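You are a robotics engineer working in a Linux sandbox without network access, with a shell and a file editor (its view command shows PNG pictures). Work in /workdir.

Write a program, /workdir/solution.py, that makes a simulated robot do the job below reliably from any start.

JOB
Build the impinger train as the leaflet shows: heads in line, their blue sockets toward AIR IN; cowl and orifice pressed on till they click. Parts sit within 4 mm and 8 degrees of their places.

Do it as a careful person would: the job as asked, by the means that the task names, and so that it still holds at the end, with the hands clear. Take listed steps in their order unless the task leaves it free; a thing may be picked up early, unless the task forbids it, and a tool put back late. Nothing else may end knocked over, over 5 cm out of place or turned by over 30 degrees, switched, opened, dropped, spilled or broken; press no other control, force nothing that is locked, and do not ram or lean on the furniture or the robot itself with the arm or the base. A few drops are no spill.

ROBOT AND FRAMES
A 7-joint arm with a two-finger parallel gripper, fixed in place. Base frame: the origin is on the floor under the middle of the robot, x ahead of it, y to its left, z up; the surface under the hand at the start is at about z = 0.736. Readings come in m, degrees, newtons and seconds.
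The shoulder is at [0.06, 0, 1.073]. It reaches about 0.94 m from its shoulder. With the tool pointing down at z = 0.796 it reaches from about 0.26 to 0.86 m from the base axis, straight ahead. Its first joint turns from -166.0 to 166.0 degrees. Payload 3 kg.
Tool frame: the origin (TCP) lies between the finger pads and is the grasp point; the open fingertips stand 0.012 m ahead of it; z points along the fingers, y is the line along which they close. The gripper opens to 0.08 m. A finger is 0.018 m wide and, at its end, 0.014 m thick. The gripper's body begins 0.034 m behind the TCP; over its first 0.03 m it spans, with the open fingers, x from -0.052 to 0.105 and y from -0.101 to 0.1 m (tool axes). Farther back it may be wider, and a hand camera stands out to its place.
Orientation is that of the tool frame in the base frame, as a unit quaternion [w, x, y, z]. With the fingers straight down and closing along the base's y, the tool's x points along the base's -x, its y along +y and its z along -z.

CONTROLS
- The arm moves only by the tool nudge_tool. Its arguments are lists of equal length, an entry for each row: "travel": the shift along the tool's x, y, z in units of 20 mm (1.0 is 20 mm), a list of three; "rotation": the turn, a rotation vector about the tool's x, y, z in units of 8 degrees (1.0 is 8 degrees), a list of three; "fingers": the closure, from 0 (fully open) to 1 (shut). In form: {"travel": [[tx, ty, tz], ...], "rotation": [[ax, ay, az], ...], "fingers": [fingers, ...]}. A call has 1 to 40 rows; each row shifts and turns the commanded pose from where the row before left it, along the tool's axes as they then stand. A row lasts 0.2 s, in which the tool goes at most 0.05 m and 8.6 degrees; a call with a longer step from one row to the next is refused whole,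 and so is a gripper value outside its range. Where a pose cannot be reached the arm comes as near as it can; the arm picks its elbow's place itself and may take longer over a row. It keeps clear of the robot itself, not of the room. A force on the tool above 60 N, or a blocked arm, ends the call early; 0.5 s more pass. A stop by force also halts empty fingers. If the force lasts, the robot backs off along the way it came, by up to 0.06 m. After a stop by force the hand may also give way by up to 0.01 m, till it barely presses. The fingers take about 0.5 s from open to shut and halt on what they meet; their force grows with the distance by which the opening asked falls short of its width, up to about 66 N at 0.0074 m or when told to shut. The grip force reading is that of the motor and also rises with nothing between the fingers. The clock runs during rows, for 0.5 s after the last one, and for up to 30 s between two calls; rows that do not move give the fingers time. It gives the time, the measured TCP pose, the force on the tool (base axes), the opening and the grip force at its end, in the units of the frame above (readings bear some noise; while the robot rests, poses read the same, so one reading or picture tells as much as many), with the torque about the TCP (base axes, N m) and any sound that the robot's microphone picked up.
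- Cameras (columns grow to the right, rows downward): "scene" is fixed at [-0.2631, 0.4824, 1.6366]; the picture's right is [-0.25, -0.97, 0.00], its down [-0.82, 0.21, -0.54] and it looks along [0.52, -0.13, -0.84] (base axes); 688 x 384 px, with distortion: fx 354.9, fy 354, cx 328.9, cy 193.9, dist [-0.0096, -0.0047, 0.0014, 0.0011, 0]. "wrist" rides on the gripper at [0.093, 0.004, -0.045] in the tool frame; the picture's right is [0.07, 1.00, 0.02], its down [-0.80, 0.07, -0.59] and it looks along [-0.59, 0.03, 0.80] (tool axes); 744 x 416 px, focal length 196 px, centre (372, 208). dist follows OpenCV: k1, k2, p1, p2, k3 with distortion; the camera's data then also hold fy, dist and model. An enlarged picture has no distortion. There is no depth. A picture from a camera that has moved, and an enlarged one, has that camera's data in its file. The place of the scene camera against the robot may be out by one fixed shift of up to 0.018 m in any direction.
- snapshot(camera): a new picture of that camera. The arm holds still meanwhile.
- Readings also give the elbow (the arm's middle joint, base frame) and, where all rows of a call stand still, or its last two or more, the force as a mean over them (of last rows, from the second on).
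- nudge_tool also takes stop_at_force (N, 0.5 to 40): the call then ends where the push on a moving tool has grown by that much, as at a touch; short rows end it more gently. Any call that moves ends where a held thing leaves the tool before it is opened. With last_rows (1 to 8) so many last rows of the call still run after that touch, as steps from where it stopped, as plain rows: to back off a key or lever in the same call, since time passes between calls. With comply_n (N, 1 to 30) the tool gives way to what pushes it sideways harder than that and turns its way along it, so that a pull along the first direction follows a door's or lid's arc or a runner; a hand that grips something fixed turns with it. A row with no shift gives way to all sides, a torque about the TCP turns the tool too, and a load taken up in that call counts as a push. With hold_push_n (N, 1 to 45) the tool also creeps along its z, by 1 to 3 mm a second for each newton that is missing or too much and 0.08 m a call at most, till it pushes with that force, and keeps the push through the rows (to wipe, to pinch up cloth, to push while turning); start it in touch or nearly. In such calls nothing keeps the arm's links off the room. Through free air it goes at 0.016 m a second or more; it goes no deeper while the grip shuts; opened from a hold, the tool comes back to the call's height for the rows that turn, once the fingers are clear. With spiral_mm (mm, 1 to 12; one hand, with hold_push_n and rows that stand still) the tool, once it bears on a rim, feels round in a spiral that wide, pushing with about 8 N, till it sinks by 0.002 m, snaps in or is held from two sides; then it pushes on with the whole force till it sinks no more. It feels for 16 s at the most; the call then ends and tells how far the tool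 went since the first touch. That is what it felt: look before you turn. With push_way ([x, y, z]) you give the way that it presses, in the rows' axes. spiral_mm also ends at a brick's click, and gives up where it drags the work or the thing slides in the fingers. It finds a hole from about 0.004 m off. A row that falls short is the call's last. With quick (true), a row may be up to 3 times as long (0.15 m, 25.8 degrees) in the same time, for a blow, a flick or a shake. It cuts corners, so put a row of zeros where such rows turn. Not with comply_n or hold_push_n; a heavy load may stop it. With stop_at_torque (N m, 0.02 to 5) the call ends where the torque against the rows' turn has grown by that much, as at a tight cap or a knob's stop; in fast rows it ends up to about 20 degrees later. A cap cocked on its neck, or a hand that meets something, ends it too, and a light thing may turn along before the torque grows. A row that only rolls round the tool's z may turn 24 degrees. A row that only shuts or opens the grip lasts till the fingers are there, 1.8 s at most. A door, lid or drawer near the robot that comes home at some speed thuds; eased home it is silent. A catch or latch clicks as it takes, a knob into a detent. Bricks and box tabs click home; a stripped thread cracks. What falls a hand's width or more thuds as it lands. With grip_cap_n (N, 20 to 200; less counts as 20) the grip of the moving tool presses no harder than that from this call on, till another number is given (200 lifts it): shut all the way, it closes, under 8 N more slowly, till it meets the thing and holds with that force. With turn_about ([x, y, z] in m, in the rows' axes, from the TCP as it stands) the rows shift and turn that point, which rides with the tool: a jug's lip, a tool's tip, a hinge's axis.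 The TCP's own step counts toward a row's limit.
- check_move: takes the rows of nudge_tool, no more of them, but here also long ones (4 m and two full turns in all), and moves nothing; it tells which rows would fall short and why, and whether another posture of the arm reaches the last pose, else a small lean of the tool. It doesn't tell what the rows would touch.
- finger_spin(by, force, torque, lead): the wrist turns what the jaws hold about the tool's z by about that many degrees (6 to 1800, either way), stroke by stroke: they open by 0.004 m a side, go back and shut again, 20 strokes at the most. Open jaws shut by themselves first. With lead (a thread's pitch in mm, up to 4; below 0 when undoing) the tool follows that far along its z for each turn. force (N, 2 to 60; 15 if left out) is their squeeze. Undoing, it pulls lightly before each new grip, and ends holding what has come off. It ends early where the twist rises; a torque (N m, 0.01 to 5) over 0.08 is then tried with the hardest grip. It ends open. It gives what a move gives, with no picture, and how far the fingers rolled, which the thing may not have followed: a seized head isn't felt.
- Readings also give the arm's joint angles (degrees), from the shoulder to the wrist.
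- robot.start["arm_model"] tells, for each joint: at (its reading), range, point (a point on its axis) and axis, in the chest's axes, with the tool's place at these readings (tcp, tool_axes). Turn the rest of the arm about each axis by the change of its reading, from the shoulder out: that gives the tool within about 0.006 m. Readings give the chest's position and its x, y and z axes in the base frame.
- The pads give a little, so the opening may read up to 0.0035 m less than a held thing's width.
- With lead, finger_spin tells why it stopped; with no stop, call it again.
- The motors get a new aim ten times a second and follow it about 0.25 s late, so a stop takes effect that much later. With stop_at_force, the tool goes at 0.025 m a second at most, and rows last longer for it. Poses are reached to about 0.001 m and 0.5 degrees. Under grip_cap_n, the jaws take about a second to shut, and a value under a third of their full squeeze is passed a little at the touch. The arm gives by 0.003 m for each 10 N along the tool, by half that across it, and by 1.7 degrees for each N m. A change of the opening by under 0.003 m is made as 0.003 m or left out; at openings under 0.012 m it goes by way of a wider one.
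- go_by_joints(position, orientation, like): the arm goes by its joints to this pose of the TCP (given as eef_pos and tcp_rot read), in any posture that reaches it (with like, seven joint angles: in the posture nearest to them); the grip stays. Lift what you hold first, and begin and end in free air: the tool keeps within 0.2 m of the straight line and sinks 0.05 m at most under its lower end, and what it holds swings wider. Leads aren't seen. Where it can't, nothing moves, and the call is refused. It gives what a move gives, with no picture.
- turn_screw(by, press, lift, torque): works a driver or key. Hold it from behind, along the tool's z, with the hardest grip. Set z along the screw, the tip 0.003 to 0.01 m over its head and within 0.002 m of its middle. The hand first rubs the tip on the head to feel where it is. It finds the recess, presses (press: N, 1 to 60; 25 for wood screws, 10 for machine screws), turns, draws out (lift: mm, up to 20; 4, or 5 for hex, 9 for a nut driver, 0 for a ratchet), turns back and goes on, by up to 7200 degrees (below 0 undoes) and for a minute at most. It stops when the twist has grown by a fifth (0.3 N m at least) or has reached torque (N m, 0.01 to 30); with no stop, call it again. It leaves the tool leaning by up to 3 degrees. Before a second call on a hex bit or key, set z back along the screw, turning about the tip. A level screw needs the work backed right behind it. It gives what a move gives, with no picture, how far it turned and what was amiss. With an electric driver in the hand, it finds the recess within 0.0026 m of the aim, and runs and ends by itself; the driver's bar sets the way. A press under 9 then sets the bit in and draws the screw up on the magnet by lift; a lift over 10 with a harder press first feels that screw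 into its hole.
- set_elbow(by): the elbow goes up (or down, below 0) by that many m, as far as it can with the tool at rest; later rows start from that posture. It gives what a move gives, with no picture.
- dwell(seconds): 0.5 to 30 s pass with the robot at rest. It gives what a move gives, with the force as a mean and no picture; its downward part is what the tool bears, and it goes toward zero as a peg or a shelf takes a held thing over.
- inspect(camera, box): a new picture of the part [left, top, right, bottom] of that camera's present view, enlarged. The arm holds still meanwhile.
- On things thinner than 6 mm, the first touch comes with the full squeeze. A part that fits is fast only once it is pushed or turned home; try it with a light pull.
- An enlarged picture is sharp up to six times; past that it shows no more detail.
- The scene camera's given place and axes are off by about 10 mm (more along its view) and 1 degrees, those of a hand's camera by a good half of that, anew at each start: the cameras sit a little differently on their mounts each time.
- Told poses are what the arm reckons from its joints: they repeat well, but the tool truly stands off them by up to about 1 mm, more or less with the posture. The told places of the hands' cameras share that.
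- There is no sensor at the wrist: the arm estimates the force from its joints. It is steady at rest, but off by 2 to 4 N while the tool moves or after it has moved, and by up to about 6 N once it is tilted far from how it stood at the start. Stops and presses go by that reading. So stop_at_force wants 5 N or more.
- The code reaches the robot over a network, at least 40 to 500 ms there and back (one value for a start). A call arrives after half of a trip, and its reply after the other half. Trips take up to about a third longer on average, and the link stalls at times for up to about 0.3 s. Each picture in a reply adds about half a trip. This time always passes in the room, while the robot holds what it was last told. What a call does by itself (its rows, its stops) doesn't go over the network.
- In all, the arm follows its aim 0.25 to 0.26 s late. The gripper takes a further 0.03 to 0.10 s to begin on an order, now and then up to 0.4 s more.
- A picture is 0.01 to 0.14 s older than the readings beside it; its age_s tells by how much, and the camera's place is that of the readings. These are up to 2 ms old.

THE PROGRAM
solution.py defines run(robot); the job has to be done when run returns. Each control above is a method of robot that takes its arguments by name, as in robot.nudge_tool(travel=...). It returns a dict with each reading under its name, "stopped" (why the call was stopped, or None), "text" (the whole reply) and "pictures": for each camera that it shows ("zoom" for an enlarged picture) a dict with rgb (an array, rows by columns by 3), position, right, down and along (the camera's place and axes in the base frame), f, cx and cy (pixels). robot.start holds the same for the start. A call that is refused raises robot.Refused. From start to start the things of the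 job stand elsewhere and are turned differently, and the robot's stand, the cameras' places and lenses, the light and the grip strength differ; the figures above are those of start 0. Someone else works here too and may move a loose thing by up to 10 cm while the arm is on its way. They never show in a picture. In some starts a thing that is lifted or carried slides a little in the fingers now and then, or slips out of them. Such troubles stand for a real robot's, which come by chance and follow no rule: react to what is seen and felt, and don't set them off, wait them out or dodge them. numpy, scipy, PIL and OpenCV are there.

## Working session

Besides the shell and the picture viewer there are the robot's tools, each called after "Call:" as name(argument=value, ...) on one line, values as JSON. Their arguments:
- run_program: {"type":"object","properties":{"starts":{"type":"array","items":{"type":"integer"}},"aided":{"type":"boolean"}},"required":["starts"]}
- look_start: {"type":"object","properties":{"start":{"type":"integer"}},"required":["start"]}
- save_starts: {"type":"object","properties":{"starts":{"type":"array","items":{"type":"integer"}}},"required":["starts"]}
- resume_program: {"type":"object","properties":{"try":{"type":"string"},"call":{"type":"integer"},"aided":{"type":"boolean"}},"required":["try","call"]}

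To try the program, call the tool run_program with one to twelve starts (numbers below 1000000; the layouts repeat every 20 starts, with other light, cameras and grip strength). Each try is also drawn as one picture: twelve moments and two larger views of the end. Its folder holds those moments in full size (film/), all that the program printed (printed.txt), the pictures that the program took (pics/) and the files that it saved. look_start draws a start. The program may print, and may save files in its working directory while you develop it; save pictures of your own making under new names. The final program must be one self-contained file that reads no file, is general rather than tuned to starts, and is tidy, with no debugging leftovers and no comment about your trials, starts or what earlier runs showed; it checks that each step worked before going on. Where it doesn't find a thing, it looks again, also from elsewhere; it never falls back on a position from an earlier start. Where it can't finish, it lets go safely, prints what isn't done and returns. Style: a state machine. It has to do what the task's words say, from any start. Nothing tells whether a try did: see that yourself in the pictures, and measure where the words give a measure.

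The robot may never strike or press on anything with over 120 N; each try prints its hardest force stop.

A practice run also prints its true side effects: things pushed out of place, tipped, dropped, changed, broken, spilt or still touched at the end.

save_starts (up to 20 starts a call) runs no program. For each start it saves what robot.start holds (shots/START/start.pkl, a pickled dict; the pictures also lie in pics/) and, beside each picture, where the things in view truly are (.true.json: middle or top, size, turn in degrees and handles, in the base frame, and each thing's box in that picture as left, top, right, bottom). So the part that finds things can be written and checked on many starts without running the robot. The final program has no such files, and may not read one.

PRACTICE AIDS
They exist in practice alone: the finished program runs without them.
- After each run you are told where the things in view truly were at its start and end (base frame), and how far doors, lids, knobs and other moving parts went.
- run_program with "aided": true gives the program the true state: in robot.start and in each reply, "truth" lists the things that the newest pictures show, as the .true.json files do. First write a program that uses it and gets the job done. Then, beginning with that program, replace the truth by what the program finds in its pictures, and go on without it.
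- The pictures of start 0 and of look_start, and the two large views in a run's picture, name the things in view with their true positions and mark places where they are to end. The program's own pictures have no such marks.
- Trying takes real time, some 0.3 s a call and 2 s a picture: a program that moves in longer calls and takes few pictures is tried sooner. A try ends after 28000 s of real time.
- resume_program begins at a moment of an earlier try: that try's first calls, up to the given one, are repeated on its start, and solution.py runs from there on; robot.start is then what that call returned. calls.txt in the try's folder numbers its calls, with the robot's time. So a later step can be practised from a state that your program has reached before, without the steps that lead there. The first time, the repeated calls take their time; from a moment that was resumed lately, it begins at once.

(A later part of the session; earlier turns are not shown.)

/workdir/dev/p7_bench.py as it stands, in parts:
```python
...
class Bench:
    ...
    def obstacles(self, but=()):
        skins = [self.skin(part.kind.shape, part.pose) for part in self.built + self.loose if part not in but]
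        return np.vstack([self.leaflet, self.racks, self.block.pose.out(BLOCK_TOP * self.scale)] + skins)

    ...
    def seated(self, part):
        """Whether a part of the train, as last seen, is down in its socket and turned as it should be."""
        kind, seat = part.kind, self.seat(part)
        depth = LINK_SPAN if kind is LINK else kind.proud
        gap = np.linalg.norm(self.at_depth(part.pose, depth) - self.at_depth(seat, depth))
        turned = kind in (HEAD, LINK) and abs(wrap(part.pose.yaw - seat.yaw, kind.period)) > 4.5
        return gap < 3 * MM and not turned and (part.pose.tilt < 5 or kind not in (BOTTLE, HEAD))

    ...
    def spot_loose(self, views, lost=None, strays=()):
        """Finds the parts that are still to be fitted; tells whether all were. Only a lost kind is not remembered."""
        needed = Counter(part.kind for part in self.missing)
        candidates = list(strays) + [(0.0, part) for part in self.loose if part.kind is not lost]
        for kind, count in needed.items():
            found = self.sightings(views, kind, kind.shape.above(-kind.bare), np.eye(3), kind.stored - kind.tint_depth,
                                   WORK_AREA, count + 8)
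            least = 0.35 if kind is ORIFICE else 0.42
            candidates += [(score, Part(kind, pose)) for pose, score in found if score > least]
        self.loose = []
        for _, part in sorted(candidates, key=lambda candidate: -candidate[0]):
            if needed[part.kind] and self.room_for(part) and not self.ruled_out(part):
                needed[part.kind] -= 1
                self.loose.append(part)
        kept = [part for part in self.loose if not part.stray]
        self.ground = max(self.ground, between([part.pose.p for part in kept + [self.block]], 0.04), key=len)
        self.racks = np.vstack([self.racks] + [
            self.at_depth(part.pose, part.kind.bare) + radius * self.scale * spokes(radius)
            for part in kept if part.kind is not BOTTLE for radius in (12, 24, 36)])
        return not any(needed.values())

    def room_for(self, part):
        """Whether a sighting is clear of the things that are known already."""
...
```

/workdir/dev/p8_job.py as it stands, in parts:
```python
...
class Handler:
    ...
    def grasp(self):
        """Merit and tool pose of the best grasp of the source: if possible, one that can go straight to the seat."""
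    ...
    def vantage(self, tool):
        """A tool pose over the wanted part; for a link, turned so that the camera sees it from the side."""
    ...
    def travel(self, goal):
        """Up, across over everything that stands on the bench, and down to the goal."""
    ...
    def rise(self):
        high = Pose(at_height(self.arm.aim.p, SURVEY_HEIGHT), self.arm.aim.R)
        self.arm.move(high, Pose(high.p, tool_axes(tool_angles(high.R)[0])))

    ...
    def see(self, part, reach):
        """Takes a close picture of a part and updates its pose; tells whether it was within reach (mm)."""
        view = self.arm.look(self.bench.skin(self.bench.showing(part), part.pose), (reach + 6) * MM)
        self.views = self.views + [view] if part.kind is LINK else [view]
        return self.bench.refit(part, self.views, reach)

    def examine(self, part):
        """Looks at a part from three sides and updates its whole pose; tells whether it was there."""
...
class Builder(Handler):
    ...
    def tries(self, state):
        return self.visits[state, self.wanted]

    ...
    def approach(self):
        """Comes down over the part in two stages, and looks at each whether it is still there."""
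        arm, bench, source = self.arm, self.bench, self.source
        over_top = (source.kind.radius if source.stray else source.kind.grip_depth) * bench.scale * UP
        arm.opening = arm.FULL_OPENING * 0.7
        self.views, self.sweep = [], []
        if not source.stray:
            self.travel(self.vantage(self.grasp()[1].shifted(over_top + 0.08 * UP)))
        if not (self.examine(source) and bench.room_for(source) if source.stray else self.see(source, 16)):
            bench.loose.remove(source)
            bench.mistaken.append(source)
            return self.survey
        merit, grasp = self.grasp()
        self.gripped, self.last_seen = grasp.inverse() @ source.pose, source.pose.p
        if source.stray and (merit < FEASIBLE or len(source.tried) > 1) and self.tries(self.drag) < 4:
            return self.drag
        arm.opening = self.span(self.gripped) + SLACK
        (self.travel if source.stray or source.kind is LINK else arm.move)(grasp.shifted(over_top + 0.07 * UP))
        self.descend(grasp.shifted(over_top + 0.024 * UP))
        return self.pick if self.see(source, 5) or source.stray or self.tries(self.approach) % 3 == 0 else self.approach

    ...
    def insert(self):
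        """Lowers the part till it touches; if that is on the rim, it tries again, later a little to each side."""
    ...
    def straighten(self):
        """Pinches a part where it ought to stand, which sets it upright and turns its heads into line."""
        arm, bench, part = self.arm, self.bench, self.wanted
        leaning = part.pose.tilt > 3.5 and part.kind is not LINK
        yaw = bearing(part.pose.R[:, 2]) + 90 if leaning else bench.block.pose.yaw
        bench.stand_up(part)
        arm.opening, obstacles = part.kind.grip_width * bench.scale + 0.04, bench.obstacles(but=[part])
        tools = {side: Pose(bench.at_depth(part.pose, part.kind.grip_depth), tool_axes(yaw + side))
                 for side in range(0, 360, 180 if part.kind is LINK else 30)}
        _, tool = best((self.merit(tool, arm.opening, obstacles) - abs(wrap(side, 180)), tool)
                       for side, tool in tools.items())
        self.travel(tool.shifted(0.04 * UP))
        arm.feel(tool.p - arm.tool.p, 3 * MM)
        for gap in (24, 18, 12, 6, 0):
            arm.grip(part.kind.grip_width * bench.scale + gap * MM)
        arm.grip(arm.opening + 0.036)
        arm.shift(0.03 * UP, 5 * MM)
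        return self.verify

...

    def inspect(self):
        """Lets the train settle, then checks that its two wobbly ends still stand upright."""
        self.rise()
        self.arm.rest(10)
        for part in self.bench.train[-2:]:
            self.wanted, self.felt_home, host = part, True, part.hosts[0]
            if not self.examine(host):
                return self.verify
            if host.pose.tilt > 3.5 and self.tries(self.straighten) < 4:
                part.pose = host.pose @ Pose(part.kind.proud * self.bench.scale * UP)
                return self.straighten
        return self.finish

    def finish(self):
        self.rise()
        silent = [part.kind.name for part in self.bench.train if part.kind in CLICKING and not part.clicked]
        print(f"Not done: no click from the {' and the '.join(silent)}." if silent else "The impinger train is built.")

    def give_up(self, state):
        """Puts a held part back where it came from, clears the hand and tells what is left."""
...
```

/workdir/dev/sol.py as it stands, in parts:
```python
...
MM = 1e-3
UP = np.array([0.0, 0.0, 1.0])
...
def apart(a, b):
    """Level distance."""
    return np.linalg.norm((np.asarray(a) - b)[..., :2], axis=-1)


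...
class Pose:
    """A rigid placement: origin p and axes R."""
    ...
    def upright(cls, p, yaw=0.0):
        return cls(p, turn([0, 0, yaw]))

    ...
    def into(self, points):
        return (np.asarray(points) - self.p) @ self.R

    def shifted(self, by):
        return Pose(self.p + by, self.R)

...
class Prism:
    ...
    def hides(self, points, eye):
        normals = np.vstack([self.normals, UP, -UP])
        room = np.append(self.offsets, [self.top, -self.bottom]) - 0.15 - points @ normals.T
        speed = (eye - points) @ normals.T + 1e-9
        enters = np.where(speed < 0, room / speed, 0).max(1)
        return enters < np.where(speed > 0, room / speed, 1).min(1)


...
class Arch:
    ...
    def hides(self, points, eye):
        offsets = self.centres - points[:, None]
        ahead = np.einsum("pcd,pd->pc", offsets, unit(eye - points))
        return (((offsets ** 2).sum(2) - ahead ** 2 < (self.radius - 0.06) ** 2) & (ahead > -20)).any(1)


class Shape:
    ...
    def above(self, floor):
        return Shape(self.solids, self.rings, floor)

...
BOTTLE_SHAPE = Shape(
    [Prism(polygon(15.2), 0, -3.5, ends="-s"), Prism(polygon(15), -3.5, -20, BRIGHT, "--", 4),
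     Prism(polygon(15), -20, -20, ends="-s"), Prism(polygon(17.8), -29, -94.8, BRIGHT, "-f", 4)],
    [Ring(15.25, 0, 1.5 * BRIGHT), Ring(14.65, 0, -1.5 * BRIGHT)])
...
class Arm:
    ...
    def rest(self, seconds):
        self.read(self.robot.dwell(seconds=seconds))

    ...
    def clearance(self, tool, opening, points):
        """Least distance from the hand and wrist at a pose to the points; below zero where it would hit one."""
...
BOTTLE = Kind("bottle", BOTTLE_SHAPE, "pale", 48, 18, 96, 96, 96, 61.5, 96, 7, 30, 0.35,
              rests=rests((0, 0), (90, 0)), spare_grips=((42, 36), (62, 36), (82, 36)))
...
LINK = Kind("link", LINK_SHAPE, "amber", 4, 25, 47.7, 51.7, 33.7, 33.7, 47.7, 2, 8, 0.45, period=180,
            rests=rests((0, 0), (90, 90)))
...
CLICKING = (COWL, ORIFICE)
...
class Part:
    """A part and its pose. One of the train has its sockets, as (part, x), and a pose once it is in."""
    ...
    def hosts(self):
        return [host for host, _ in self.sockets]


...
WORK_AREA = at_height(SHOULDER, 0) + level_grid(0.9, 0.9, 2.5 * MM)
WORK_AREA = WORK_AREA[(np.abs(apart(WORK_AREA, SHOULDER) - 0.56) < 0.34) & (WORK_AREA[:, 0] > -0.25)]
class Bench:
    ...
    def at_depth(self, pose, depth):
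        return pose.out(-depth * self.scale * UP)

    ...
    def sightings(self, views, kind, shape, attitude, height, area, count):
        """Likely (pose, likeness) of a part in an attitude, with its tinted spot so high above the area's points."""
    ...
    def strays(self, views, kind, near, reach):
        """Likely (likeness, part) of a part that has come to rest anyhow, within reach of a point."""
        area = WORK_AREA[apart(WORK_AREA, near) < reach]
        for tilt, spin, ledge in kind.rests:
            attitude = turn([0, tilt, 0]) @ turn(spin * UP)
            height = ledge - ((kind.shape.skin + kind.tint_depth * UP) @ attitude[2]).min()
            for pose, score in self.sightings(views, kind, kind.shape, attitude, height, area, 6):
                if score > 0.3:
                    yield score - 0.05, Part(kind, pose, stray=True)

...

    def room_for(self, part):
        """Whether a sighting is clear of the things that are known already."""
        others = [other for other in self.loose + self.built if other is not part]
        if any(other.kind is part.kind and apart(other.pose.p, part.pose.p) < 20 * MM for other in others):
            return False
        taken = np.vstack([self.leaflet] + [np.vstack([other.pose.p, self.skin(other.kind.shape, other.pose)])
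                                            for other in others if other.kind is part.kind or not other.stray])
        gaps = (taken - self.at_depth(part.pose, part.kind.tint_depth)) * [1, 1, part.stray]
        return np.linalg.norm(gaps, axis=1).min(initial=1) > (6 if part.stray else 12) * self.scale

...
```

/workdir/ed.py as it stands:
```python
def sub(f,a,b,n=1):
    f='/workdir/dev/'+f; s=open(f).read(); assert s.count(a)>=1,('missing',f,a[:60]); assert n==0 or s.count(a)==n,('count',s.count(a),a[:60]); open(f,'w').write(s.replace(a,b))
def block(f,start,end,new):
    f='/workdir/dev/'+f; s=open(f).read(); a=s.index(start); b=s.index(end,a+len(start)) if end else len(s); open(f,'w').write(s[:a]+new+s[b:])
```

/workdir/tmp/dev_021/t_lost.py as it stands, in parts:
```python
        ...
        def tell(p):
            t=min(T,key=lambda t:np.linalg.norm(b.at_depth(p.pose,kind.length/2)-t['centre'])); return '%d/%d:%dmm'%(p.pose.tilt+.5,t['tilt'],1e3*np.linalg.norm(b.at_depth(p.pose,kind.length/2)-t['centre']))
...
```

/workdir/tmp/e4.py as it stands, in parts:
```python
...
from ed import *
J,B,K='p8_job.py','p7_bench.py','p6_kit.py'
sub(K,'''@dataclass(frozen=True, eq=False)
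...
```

```bash
cd /workdir && python3 - <<'E'
from ed import *
sub('p8_job.py','''        if not source.stray:
            self.travel(self.vantage(self.grasp()[1].shifted(over_top + 0.08 * UP)))
        if not (self.examine(source) and bench.room_for(source) if source.stray else self.see(source, 16)):
''','''        lookout = None if source.stray else self.vantage(self.grasp()[1].shifted(over_top + 0.08 * UP))
        if lookout and arm.clearance(lookout, arm.opening, bench.obstacles()) > 5 * MM:
            self.travel(lookout)
            there = self.see(source, 16)
        else:
            lookout, there = None, self.examine(source) and (source.sockets or bench.room_for(source))
        if not there:
''')
sub('p8_job.py','(self.travel if source.stray or source.kind is LINK else arm.move)','(arm.move if lookout and source.kind is not LINK else self.travel)')
sub('p7_bench.py','[(0.0, part) for part in self.loose if part.kind is not lost]','[(0.5, part) for part in self.loose if part.kind is not lost]')
block('p8_job.py','    def inspect(self):','    def finish(self):','''    def inspect(self):
        """Lets the train settle, then checks that its links are still in and its two wobbly ends upright."""
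        bench = self.bench
        self.rise()
        self.arm.rest(5)
        for part in bench.train:
            self.wanted, self.felt_home, host, expected = part, part.clicked, part.hosts[0], part.pose
            if part.kind is LINK and not (self.examine(part) and bench.seated(part)):
                part.pose = expected
                return self.verify
            if part.kind in CLICKING:
                if not self.examine(host):
                    return self.verify
                if np.radians(host.pose.tilt) * host.kind.length > 2.7 and self.tries(self.straighten) < 4:
                    part.pose = host.pose @ Pose(part.kind.proud * bench.scale * UP)
                    return self.straighten
        return self.finish

''')
sub('p8_job.py','leaning = part.pose.tilt > 3.5 and part.kind is not LINK','leaning = part.pose.tilt > 2 and part.kind is not LINK')
E
bash build.sh; cat dev/t_lost.py; python3 - <<'E'
import sys; sys.path.insert(0,'/workdir/dev')
E
grep -h "resolve link" runs/02[0134]*/log.txt | grep seat | head
```

```text
"""t_lost.py RUN:IDX... : replays the first survey after a loss"""
import sys,os; os.environ['OMP_NUM_THREADS']='1'; sys.path.insert(0,'dev')
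from rp import *
from multiprocessing import Pool
def job(a):
    d,idx=a.split(':'); idx=int(idx); R=Run('runs/'+d.replace('_','_start')); cv2.setNumThreads(1)
    S=[e for e in R.E if e['ev']=='state' and e['wanted']==idx]
    for k,(e,f) in enumerate([(e,f) for e,f in zip(S,S[1:]) if e['state']=='survey'][:2]):
        ns=[n for n in R.pics if e['n']<n<=f['n']]; V=[R.view(n) for n in ns]; b=R.bench(f); kind=b.train[idx].kind; t0=time.time()
        near=PP(next(x for x in S if x['state']=='recover')['tool']).p
        L=sorted(b.strays(V,kind,near,.2*(k+1)),key=lambda x:-x[0]); b.spot_loose(V,kind,L)
        T=[t for n in ns for t in R.pics[n]['T'] if t['name']==NAME[kind.name]]
        def tell(p):
            t=min(T,key=lambda t:np.linalg.norm(b.at_depth(p.pose,kind.length/2)-t['centre'])); return '%d/%d:%dmm'%(p.pose.tilt+.5,t['tilt'],1e3*np.linalg.norm(b.at_depth(p.pose,kind.length/2)-t['centre']))
        print(a,'%.0fs'%(time.time()-t0),*['%.2f %s'%(s,tell(p)) for s,p in L[:4]],'| kept',*[tell(p)+'*'*p.stray for p in b.loose if p.kind is kind])
if __name__=='__main__':
    with Pool(2) as P: P.map(job,sys.argv[1:])
   #376 resolve link True 0.86 err [0.5 -0.3 -0.1] tilt 0.4/0 dyaw 0.3 seat [1.1 -0.7 -0.1]
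   #418 resolve link True 0.76 err [-0.1 0.2 0.4] tilt 0.4/0 dyaw 0.4 seat [1.2 0.2 -0.0]
   #444 resolve link True 0.77 err [0.1 0.0 -2.0] tilt 8.4/0 dyaw 0.6 seat [2.9 -1.2 -0.6]
   #354 resolve link True 0.8 err [0.4 0.1 0.0] tilt 0.3/0 dyaw 0.5 seat [-0.5 -0.7 0.1]
```

```bash
cd /workdir; python3 - <<'E'
from ed import *
sub('t_lost.py',"'| kept',","'| up',*['%.2f %s'%(s,tell(Part(kind,p))) for p,s in b.sightings(V,kind,kind.shape.above(-kind.bare),np.eye(3),kind.stored-kind.tint_depth,WORK_AREA,6)],'| kept',")
E
time timeout 570 python3 -u dev/t_lost.py 024_25:0 024_32:0 024_32:1 024_35:1 024_46:2 024_57:3 024_43:3 024_48:5 024_48:1 024_44:0
```

```text
024_25:0 30s 0.55 90/0:25mm 0.50 0/0:1mm 0.49 0/0:2mm 0.46 90/0:17mm | up 0.59 0/0:2mm 0.58 0/0:2mm 0.53 0/0:2mm 0.52 0/0:2mm 0.26 0/0:49mm 0.25 0/0:294mm | kept 0/0:2mm 0/0:2mm 90/0:25mm* 0/0:2mm
024_46:2 33s 0.57 90/0:26mm 0.56 90/0:44mm 0.49 0/0:2mm 0.49 0/0:1mm | up 0.54 0/0:1mm 0.54 0/0:1mm 0.26 0/0:169mm 0.26 0/0:264mm 0.23 0/0:203mm 0.23 0/0:157mm | kept 90/0:26mm* 0/0:1mm
024_25:0 57s 0.53 0/0:2mm 0.53 0/0:2mm 0.52 0/0:2mm 0.43 0/0:18mm | up 0.60 0/0:2mm 0.58 0/0:2mm 0.54 0/0:2mm 0.27 0/0:430mm 0.27 0/0:171mm 0.24 0/0:147mm | kept 0/0:2mm 0/0:2mm 0/0:2mm 90/0:393mm*
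024_46:2 72s 0.50 0/0:1mm 0.48 0/0:1mm 0.42 0/0:16mm 0.42 90/0:249mm | up 0.61 0/0:1mm 0.55 0/0:1mm 0.24 0/0:340mm 0.23 0/0:262mm 0.23 0/0:301mm 0.22 0/0:178mm | kept 0/0:1mm 0/0:1mm
024_32:0 34s 0.60 90/0:27mm 0.59 90/0:42mm 0.56 0/0:3mm 0.50 90/0:13mm | up 0.60 0/0:3mm 0.49 0/0:3mm 0.48 0/0:2mm 0.28 0/0:445mm 0.26 0/0:41mm 0.26 0/0:821mm | kept 0/0:3mm 90/0:27mm* 90/0:42mm* 0/0:2mm
024_57:3 28s 0.57 90/90:3mm 0.53 90/90:21mm 0.48 90/90:61mm 0.41 90/90:56mm | up 0.32 0/0:236mm 0.27 0/0:285mm 0.25 0/0:276mm 0.25 0/0:326mm 0.24 0/0:266mm 0.24 0/0:178mm | kept 90/90:3mm*
024_43:3 26s 0.59 90/90:19mm 0.59 90/90:2mm 0.47 90/90:45mm 0.37 90/90:178mm | up 0.25 0/90:177mm 0.23 0/0:238mm 0.23 0/90:43mm 0.22 0/0:144mm 0.20 0/0:132mm 0.19 0/90:189mm | kept 90/90:19mm*
024_32:0 77s 0.56 90/0:14mm 0.49 90/0:26mm 0.48 0/0:2mm 0.44 90/0:40mm | up 0.55 0/0:2mm 0.47 0/0:4mm 0.47 0/0:2mm 0.25 0/0:191mm 0.24 0/0:222mm 0.23 0/0:302mm | kept 90/0:14mm* 0/0:2mm 0/0:4mm 0/0:1mm*
024_43:3 55s 0.59 90/90:3mm 0.45 90/90:16mm 0.41 90/90:257mm 0.36 90/0:249mm | up 0.28 0/0:90mm 0.28 0/0:237mm 0.26 0/0:220mm 0.26 0/90:254mm 0.26 0/0:177mm 0.24 0/0:37mm | kept 90/90:3mm*
024_48:1 23s 0.61 90/90:1mm 0.51 90/0:25mm 0.49 90/0:44mm 0.48 0/0:2mm | up 0.54 0/0:1mm 0.52 0/0:1mm 0.26 0/90:232mm 0.23 0/0:33mm 0.22 0/0:209mm 0.22 0/0:218mm | kept 90/90:1mm* 0/0:1mm 0/0:1mm
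024_48:5 24s 0.61 90/90:1mm 0.61 0/0:4mm 0.60 0/0:3mm 0.46 90/90:20mm | up 0.82 0/0:9mm 0.82 0/0:1mm 0.82 0/0:2mm 0.42 0/0:206mm 0.29 0/90:58mm 0.23 0/0:193mm | kept 0/0:1mm 0/0:2mm 90/90:1mm*
024_44:0 29s 0.57 90/0:10mm 0.56 0/0:2mm 0.50 0/0:2mm 0.48 90/0:20mm | up 0.60 0/0:1mm 0.53 0/0:1mm 0.53 0/0:0mm 0.51 0/0:1mm 0.33 0/0:79mm 0.32 0/0:38mm | kept 0/0:1mm 90/0:10mm* 0/0:0mm 0/0:1mm
024_48:5 135s 0.75 0/0:18mm 0.69 0/0:4mm 0.67 0/0:3mm 0.67 0/0:4mm | up 0.91 0/0:1mm 0.86 0/0:2mm 0.59 0/0:7mm 0.29 0/0:209mm 0.26 0/0:98mm 0.26 0/0:229mm | kept 0/0:1mm 0/0:2mm 0/0:34mm*
real	6m34.950s
user	10m50.936s
sys	0m2.010s
```

```bash
cd /workdir && python3 - <<'E'
from ed import *
sub('p7_bench.py','''        if any(other.kind is part.kind and apart(other.pose.p, part.pose.p) < 20 * MM for other in others):
''','''        if any(other.kind is part.kind and self.coincide(part, other) for other in others):
''')
sub('p7_bench.py','''    def room_for(self, part):''','''    def coincide(self, part, other):
        """Whether two sightings of a kind are of one thing; a bottle that stands looks much like one that lies."""
        top, foot = (other.pose.into(self.at_depth(part.pose, depth)) / self.scale for depth in (8, BOTTLE.length - 8))
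        return apart(other.pose.p, part.pose.p) < 20 * MM or part.kind is BOTTLE and BOTTLE_SHAPE.hides(top[None], foot)

    def room_for(self, part):''')
sub('p7_bench.py','yield score - 0.05, Part','yield score - (0.18 if kind is BOTTLE else 0.05), Part')
sub('t_lost.py',"if e['state']=='survey'][:2]","if e['state']=='survey'][:1]")
E
bash build.sh; time timeout 570 python3 -u dev/t_lost.py 024_25:0 024_32:0 024_46:2 024_44:0 024_48:1 024_35:1 | sed 's/|.*| kept/| kept/'; bash build.sh spy; awk 'length>120' dev/sol.py
```

```text
024_32:0 29s 0.47 90/0:27mm 0.46 90/0:42mm 0.43 0/0:3mm 0.37 90/0:13mm | kept 0/0:3mm 0/0:3mm 0/0:2mm 90/0:185mm*
024_25:0 29s 0.42 90/0:25mm 0.37 0/0:1mm 0.36 0/0:2mm 0.33 90/0:17mm | kept 0/0:2mm 0/0:2mm 0/0:2mm 0/0:2mm
024_44:0 27s 0.44 90/0:10mm 0.43 0/0:2mm 0.37 0/0:2mm 0.35 90/0:20mm | kept 0/0:1mm 0/0:1mm 0/0:0mm 0/0:1mm
024_46:2 29s 0.44 90/0:26mm 0.43 90/0:44mm 0.36 0/0:2mm 0.36 0/0:1mm | kept 0/0:1mm 0/0:1mm
024_48:1 23s 0.48 90/90:1mm 0.38 90/0:25mm 0.36 90/0:44mm 0.35 0/0:2mm | kept 0/0:1mm 0/0:1mm 90/90:1mm*
024_35:1 27s 0.48 90/90:2mm 0.44 90/90:45mm 0.42 90/90:17mm 0.33 0/0:1mm | kept 0/0:1mm 0/0:1mm 90/90:2mm*
real	1m30.174s
user	2m53.234s
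sys	0m0.598s
```

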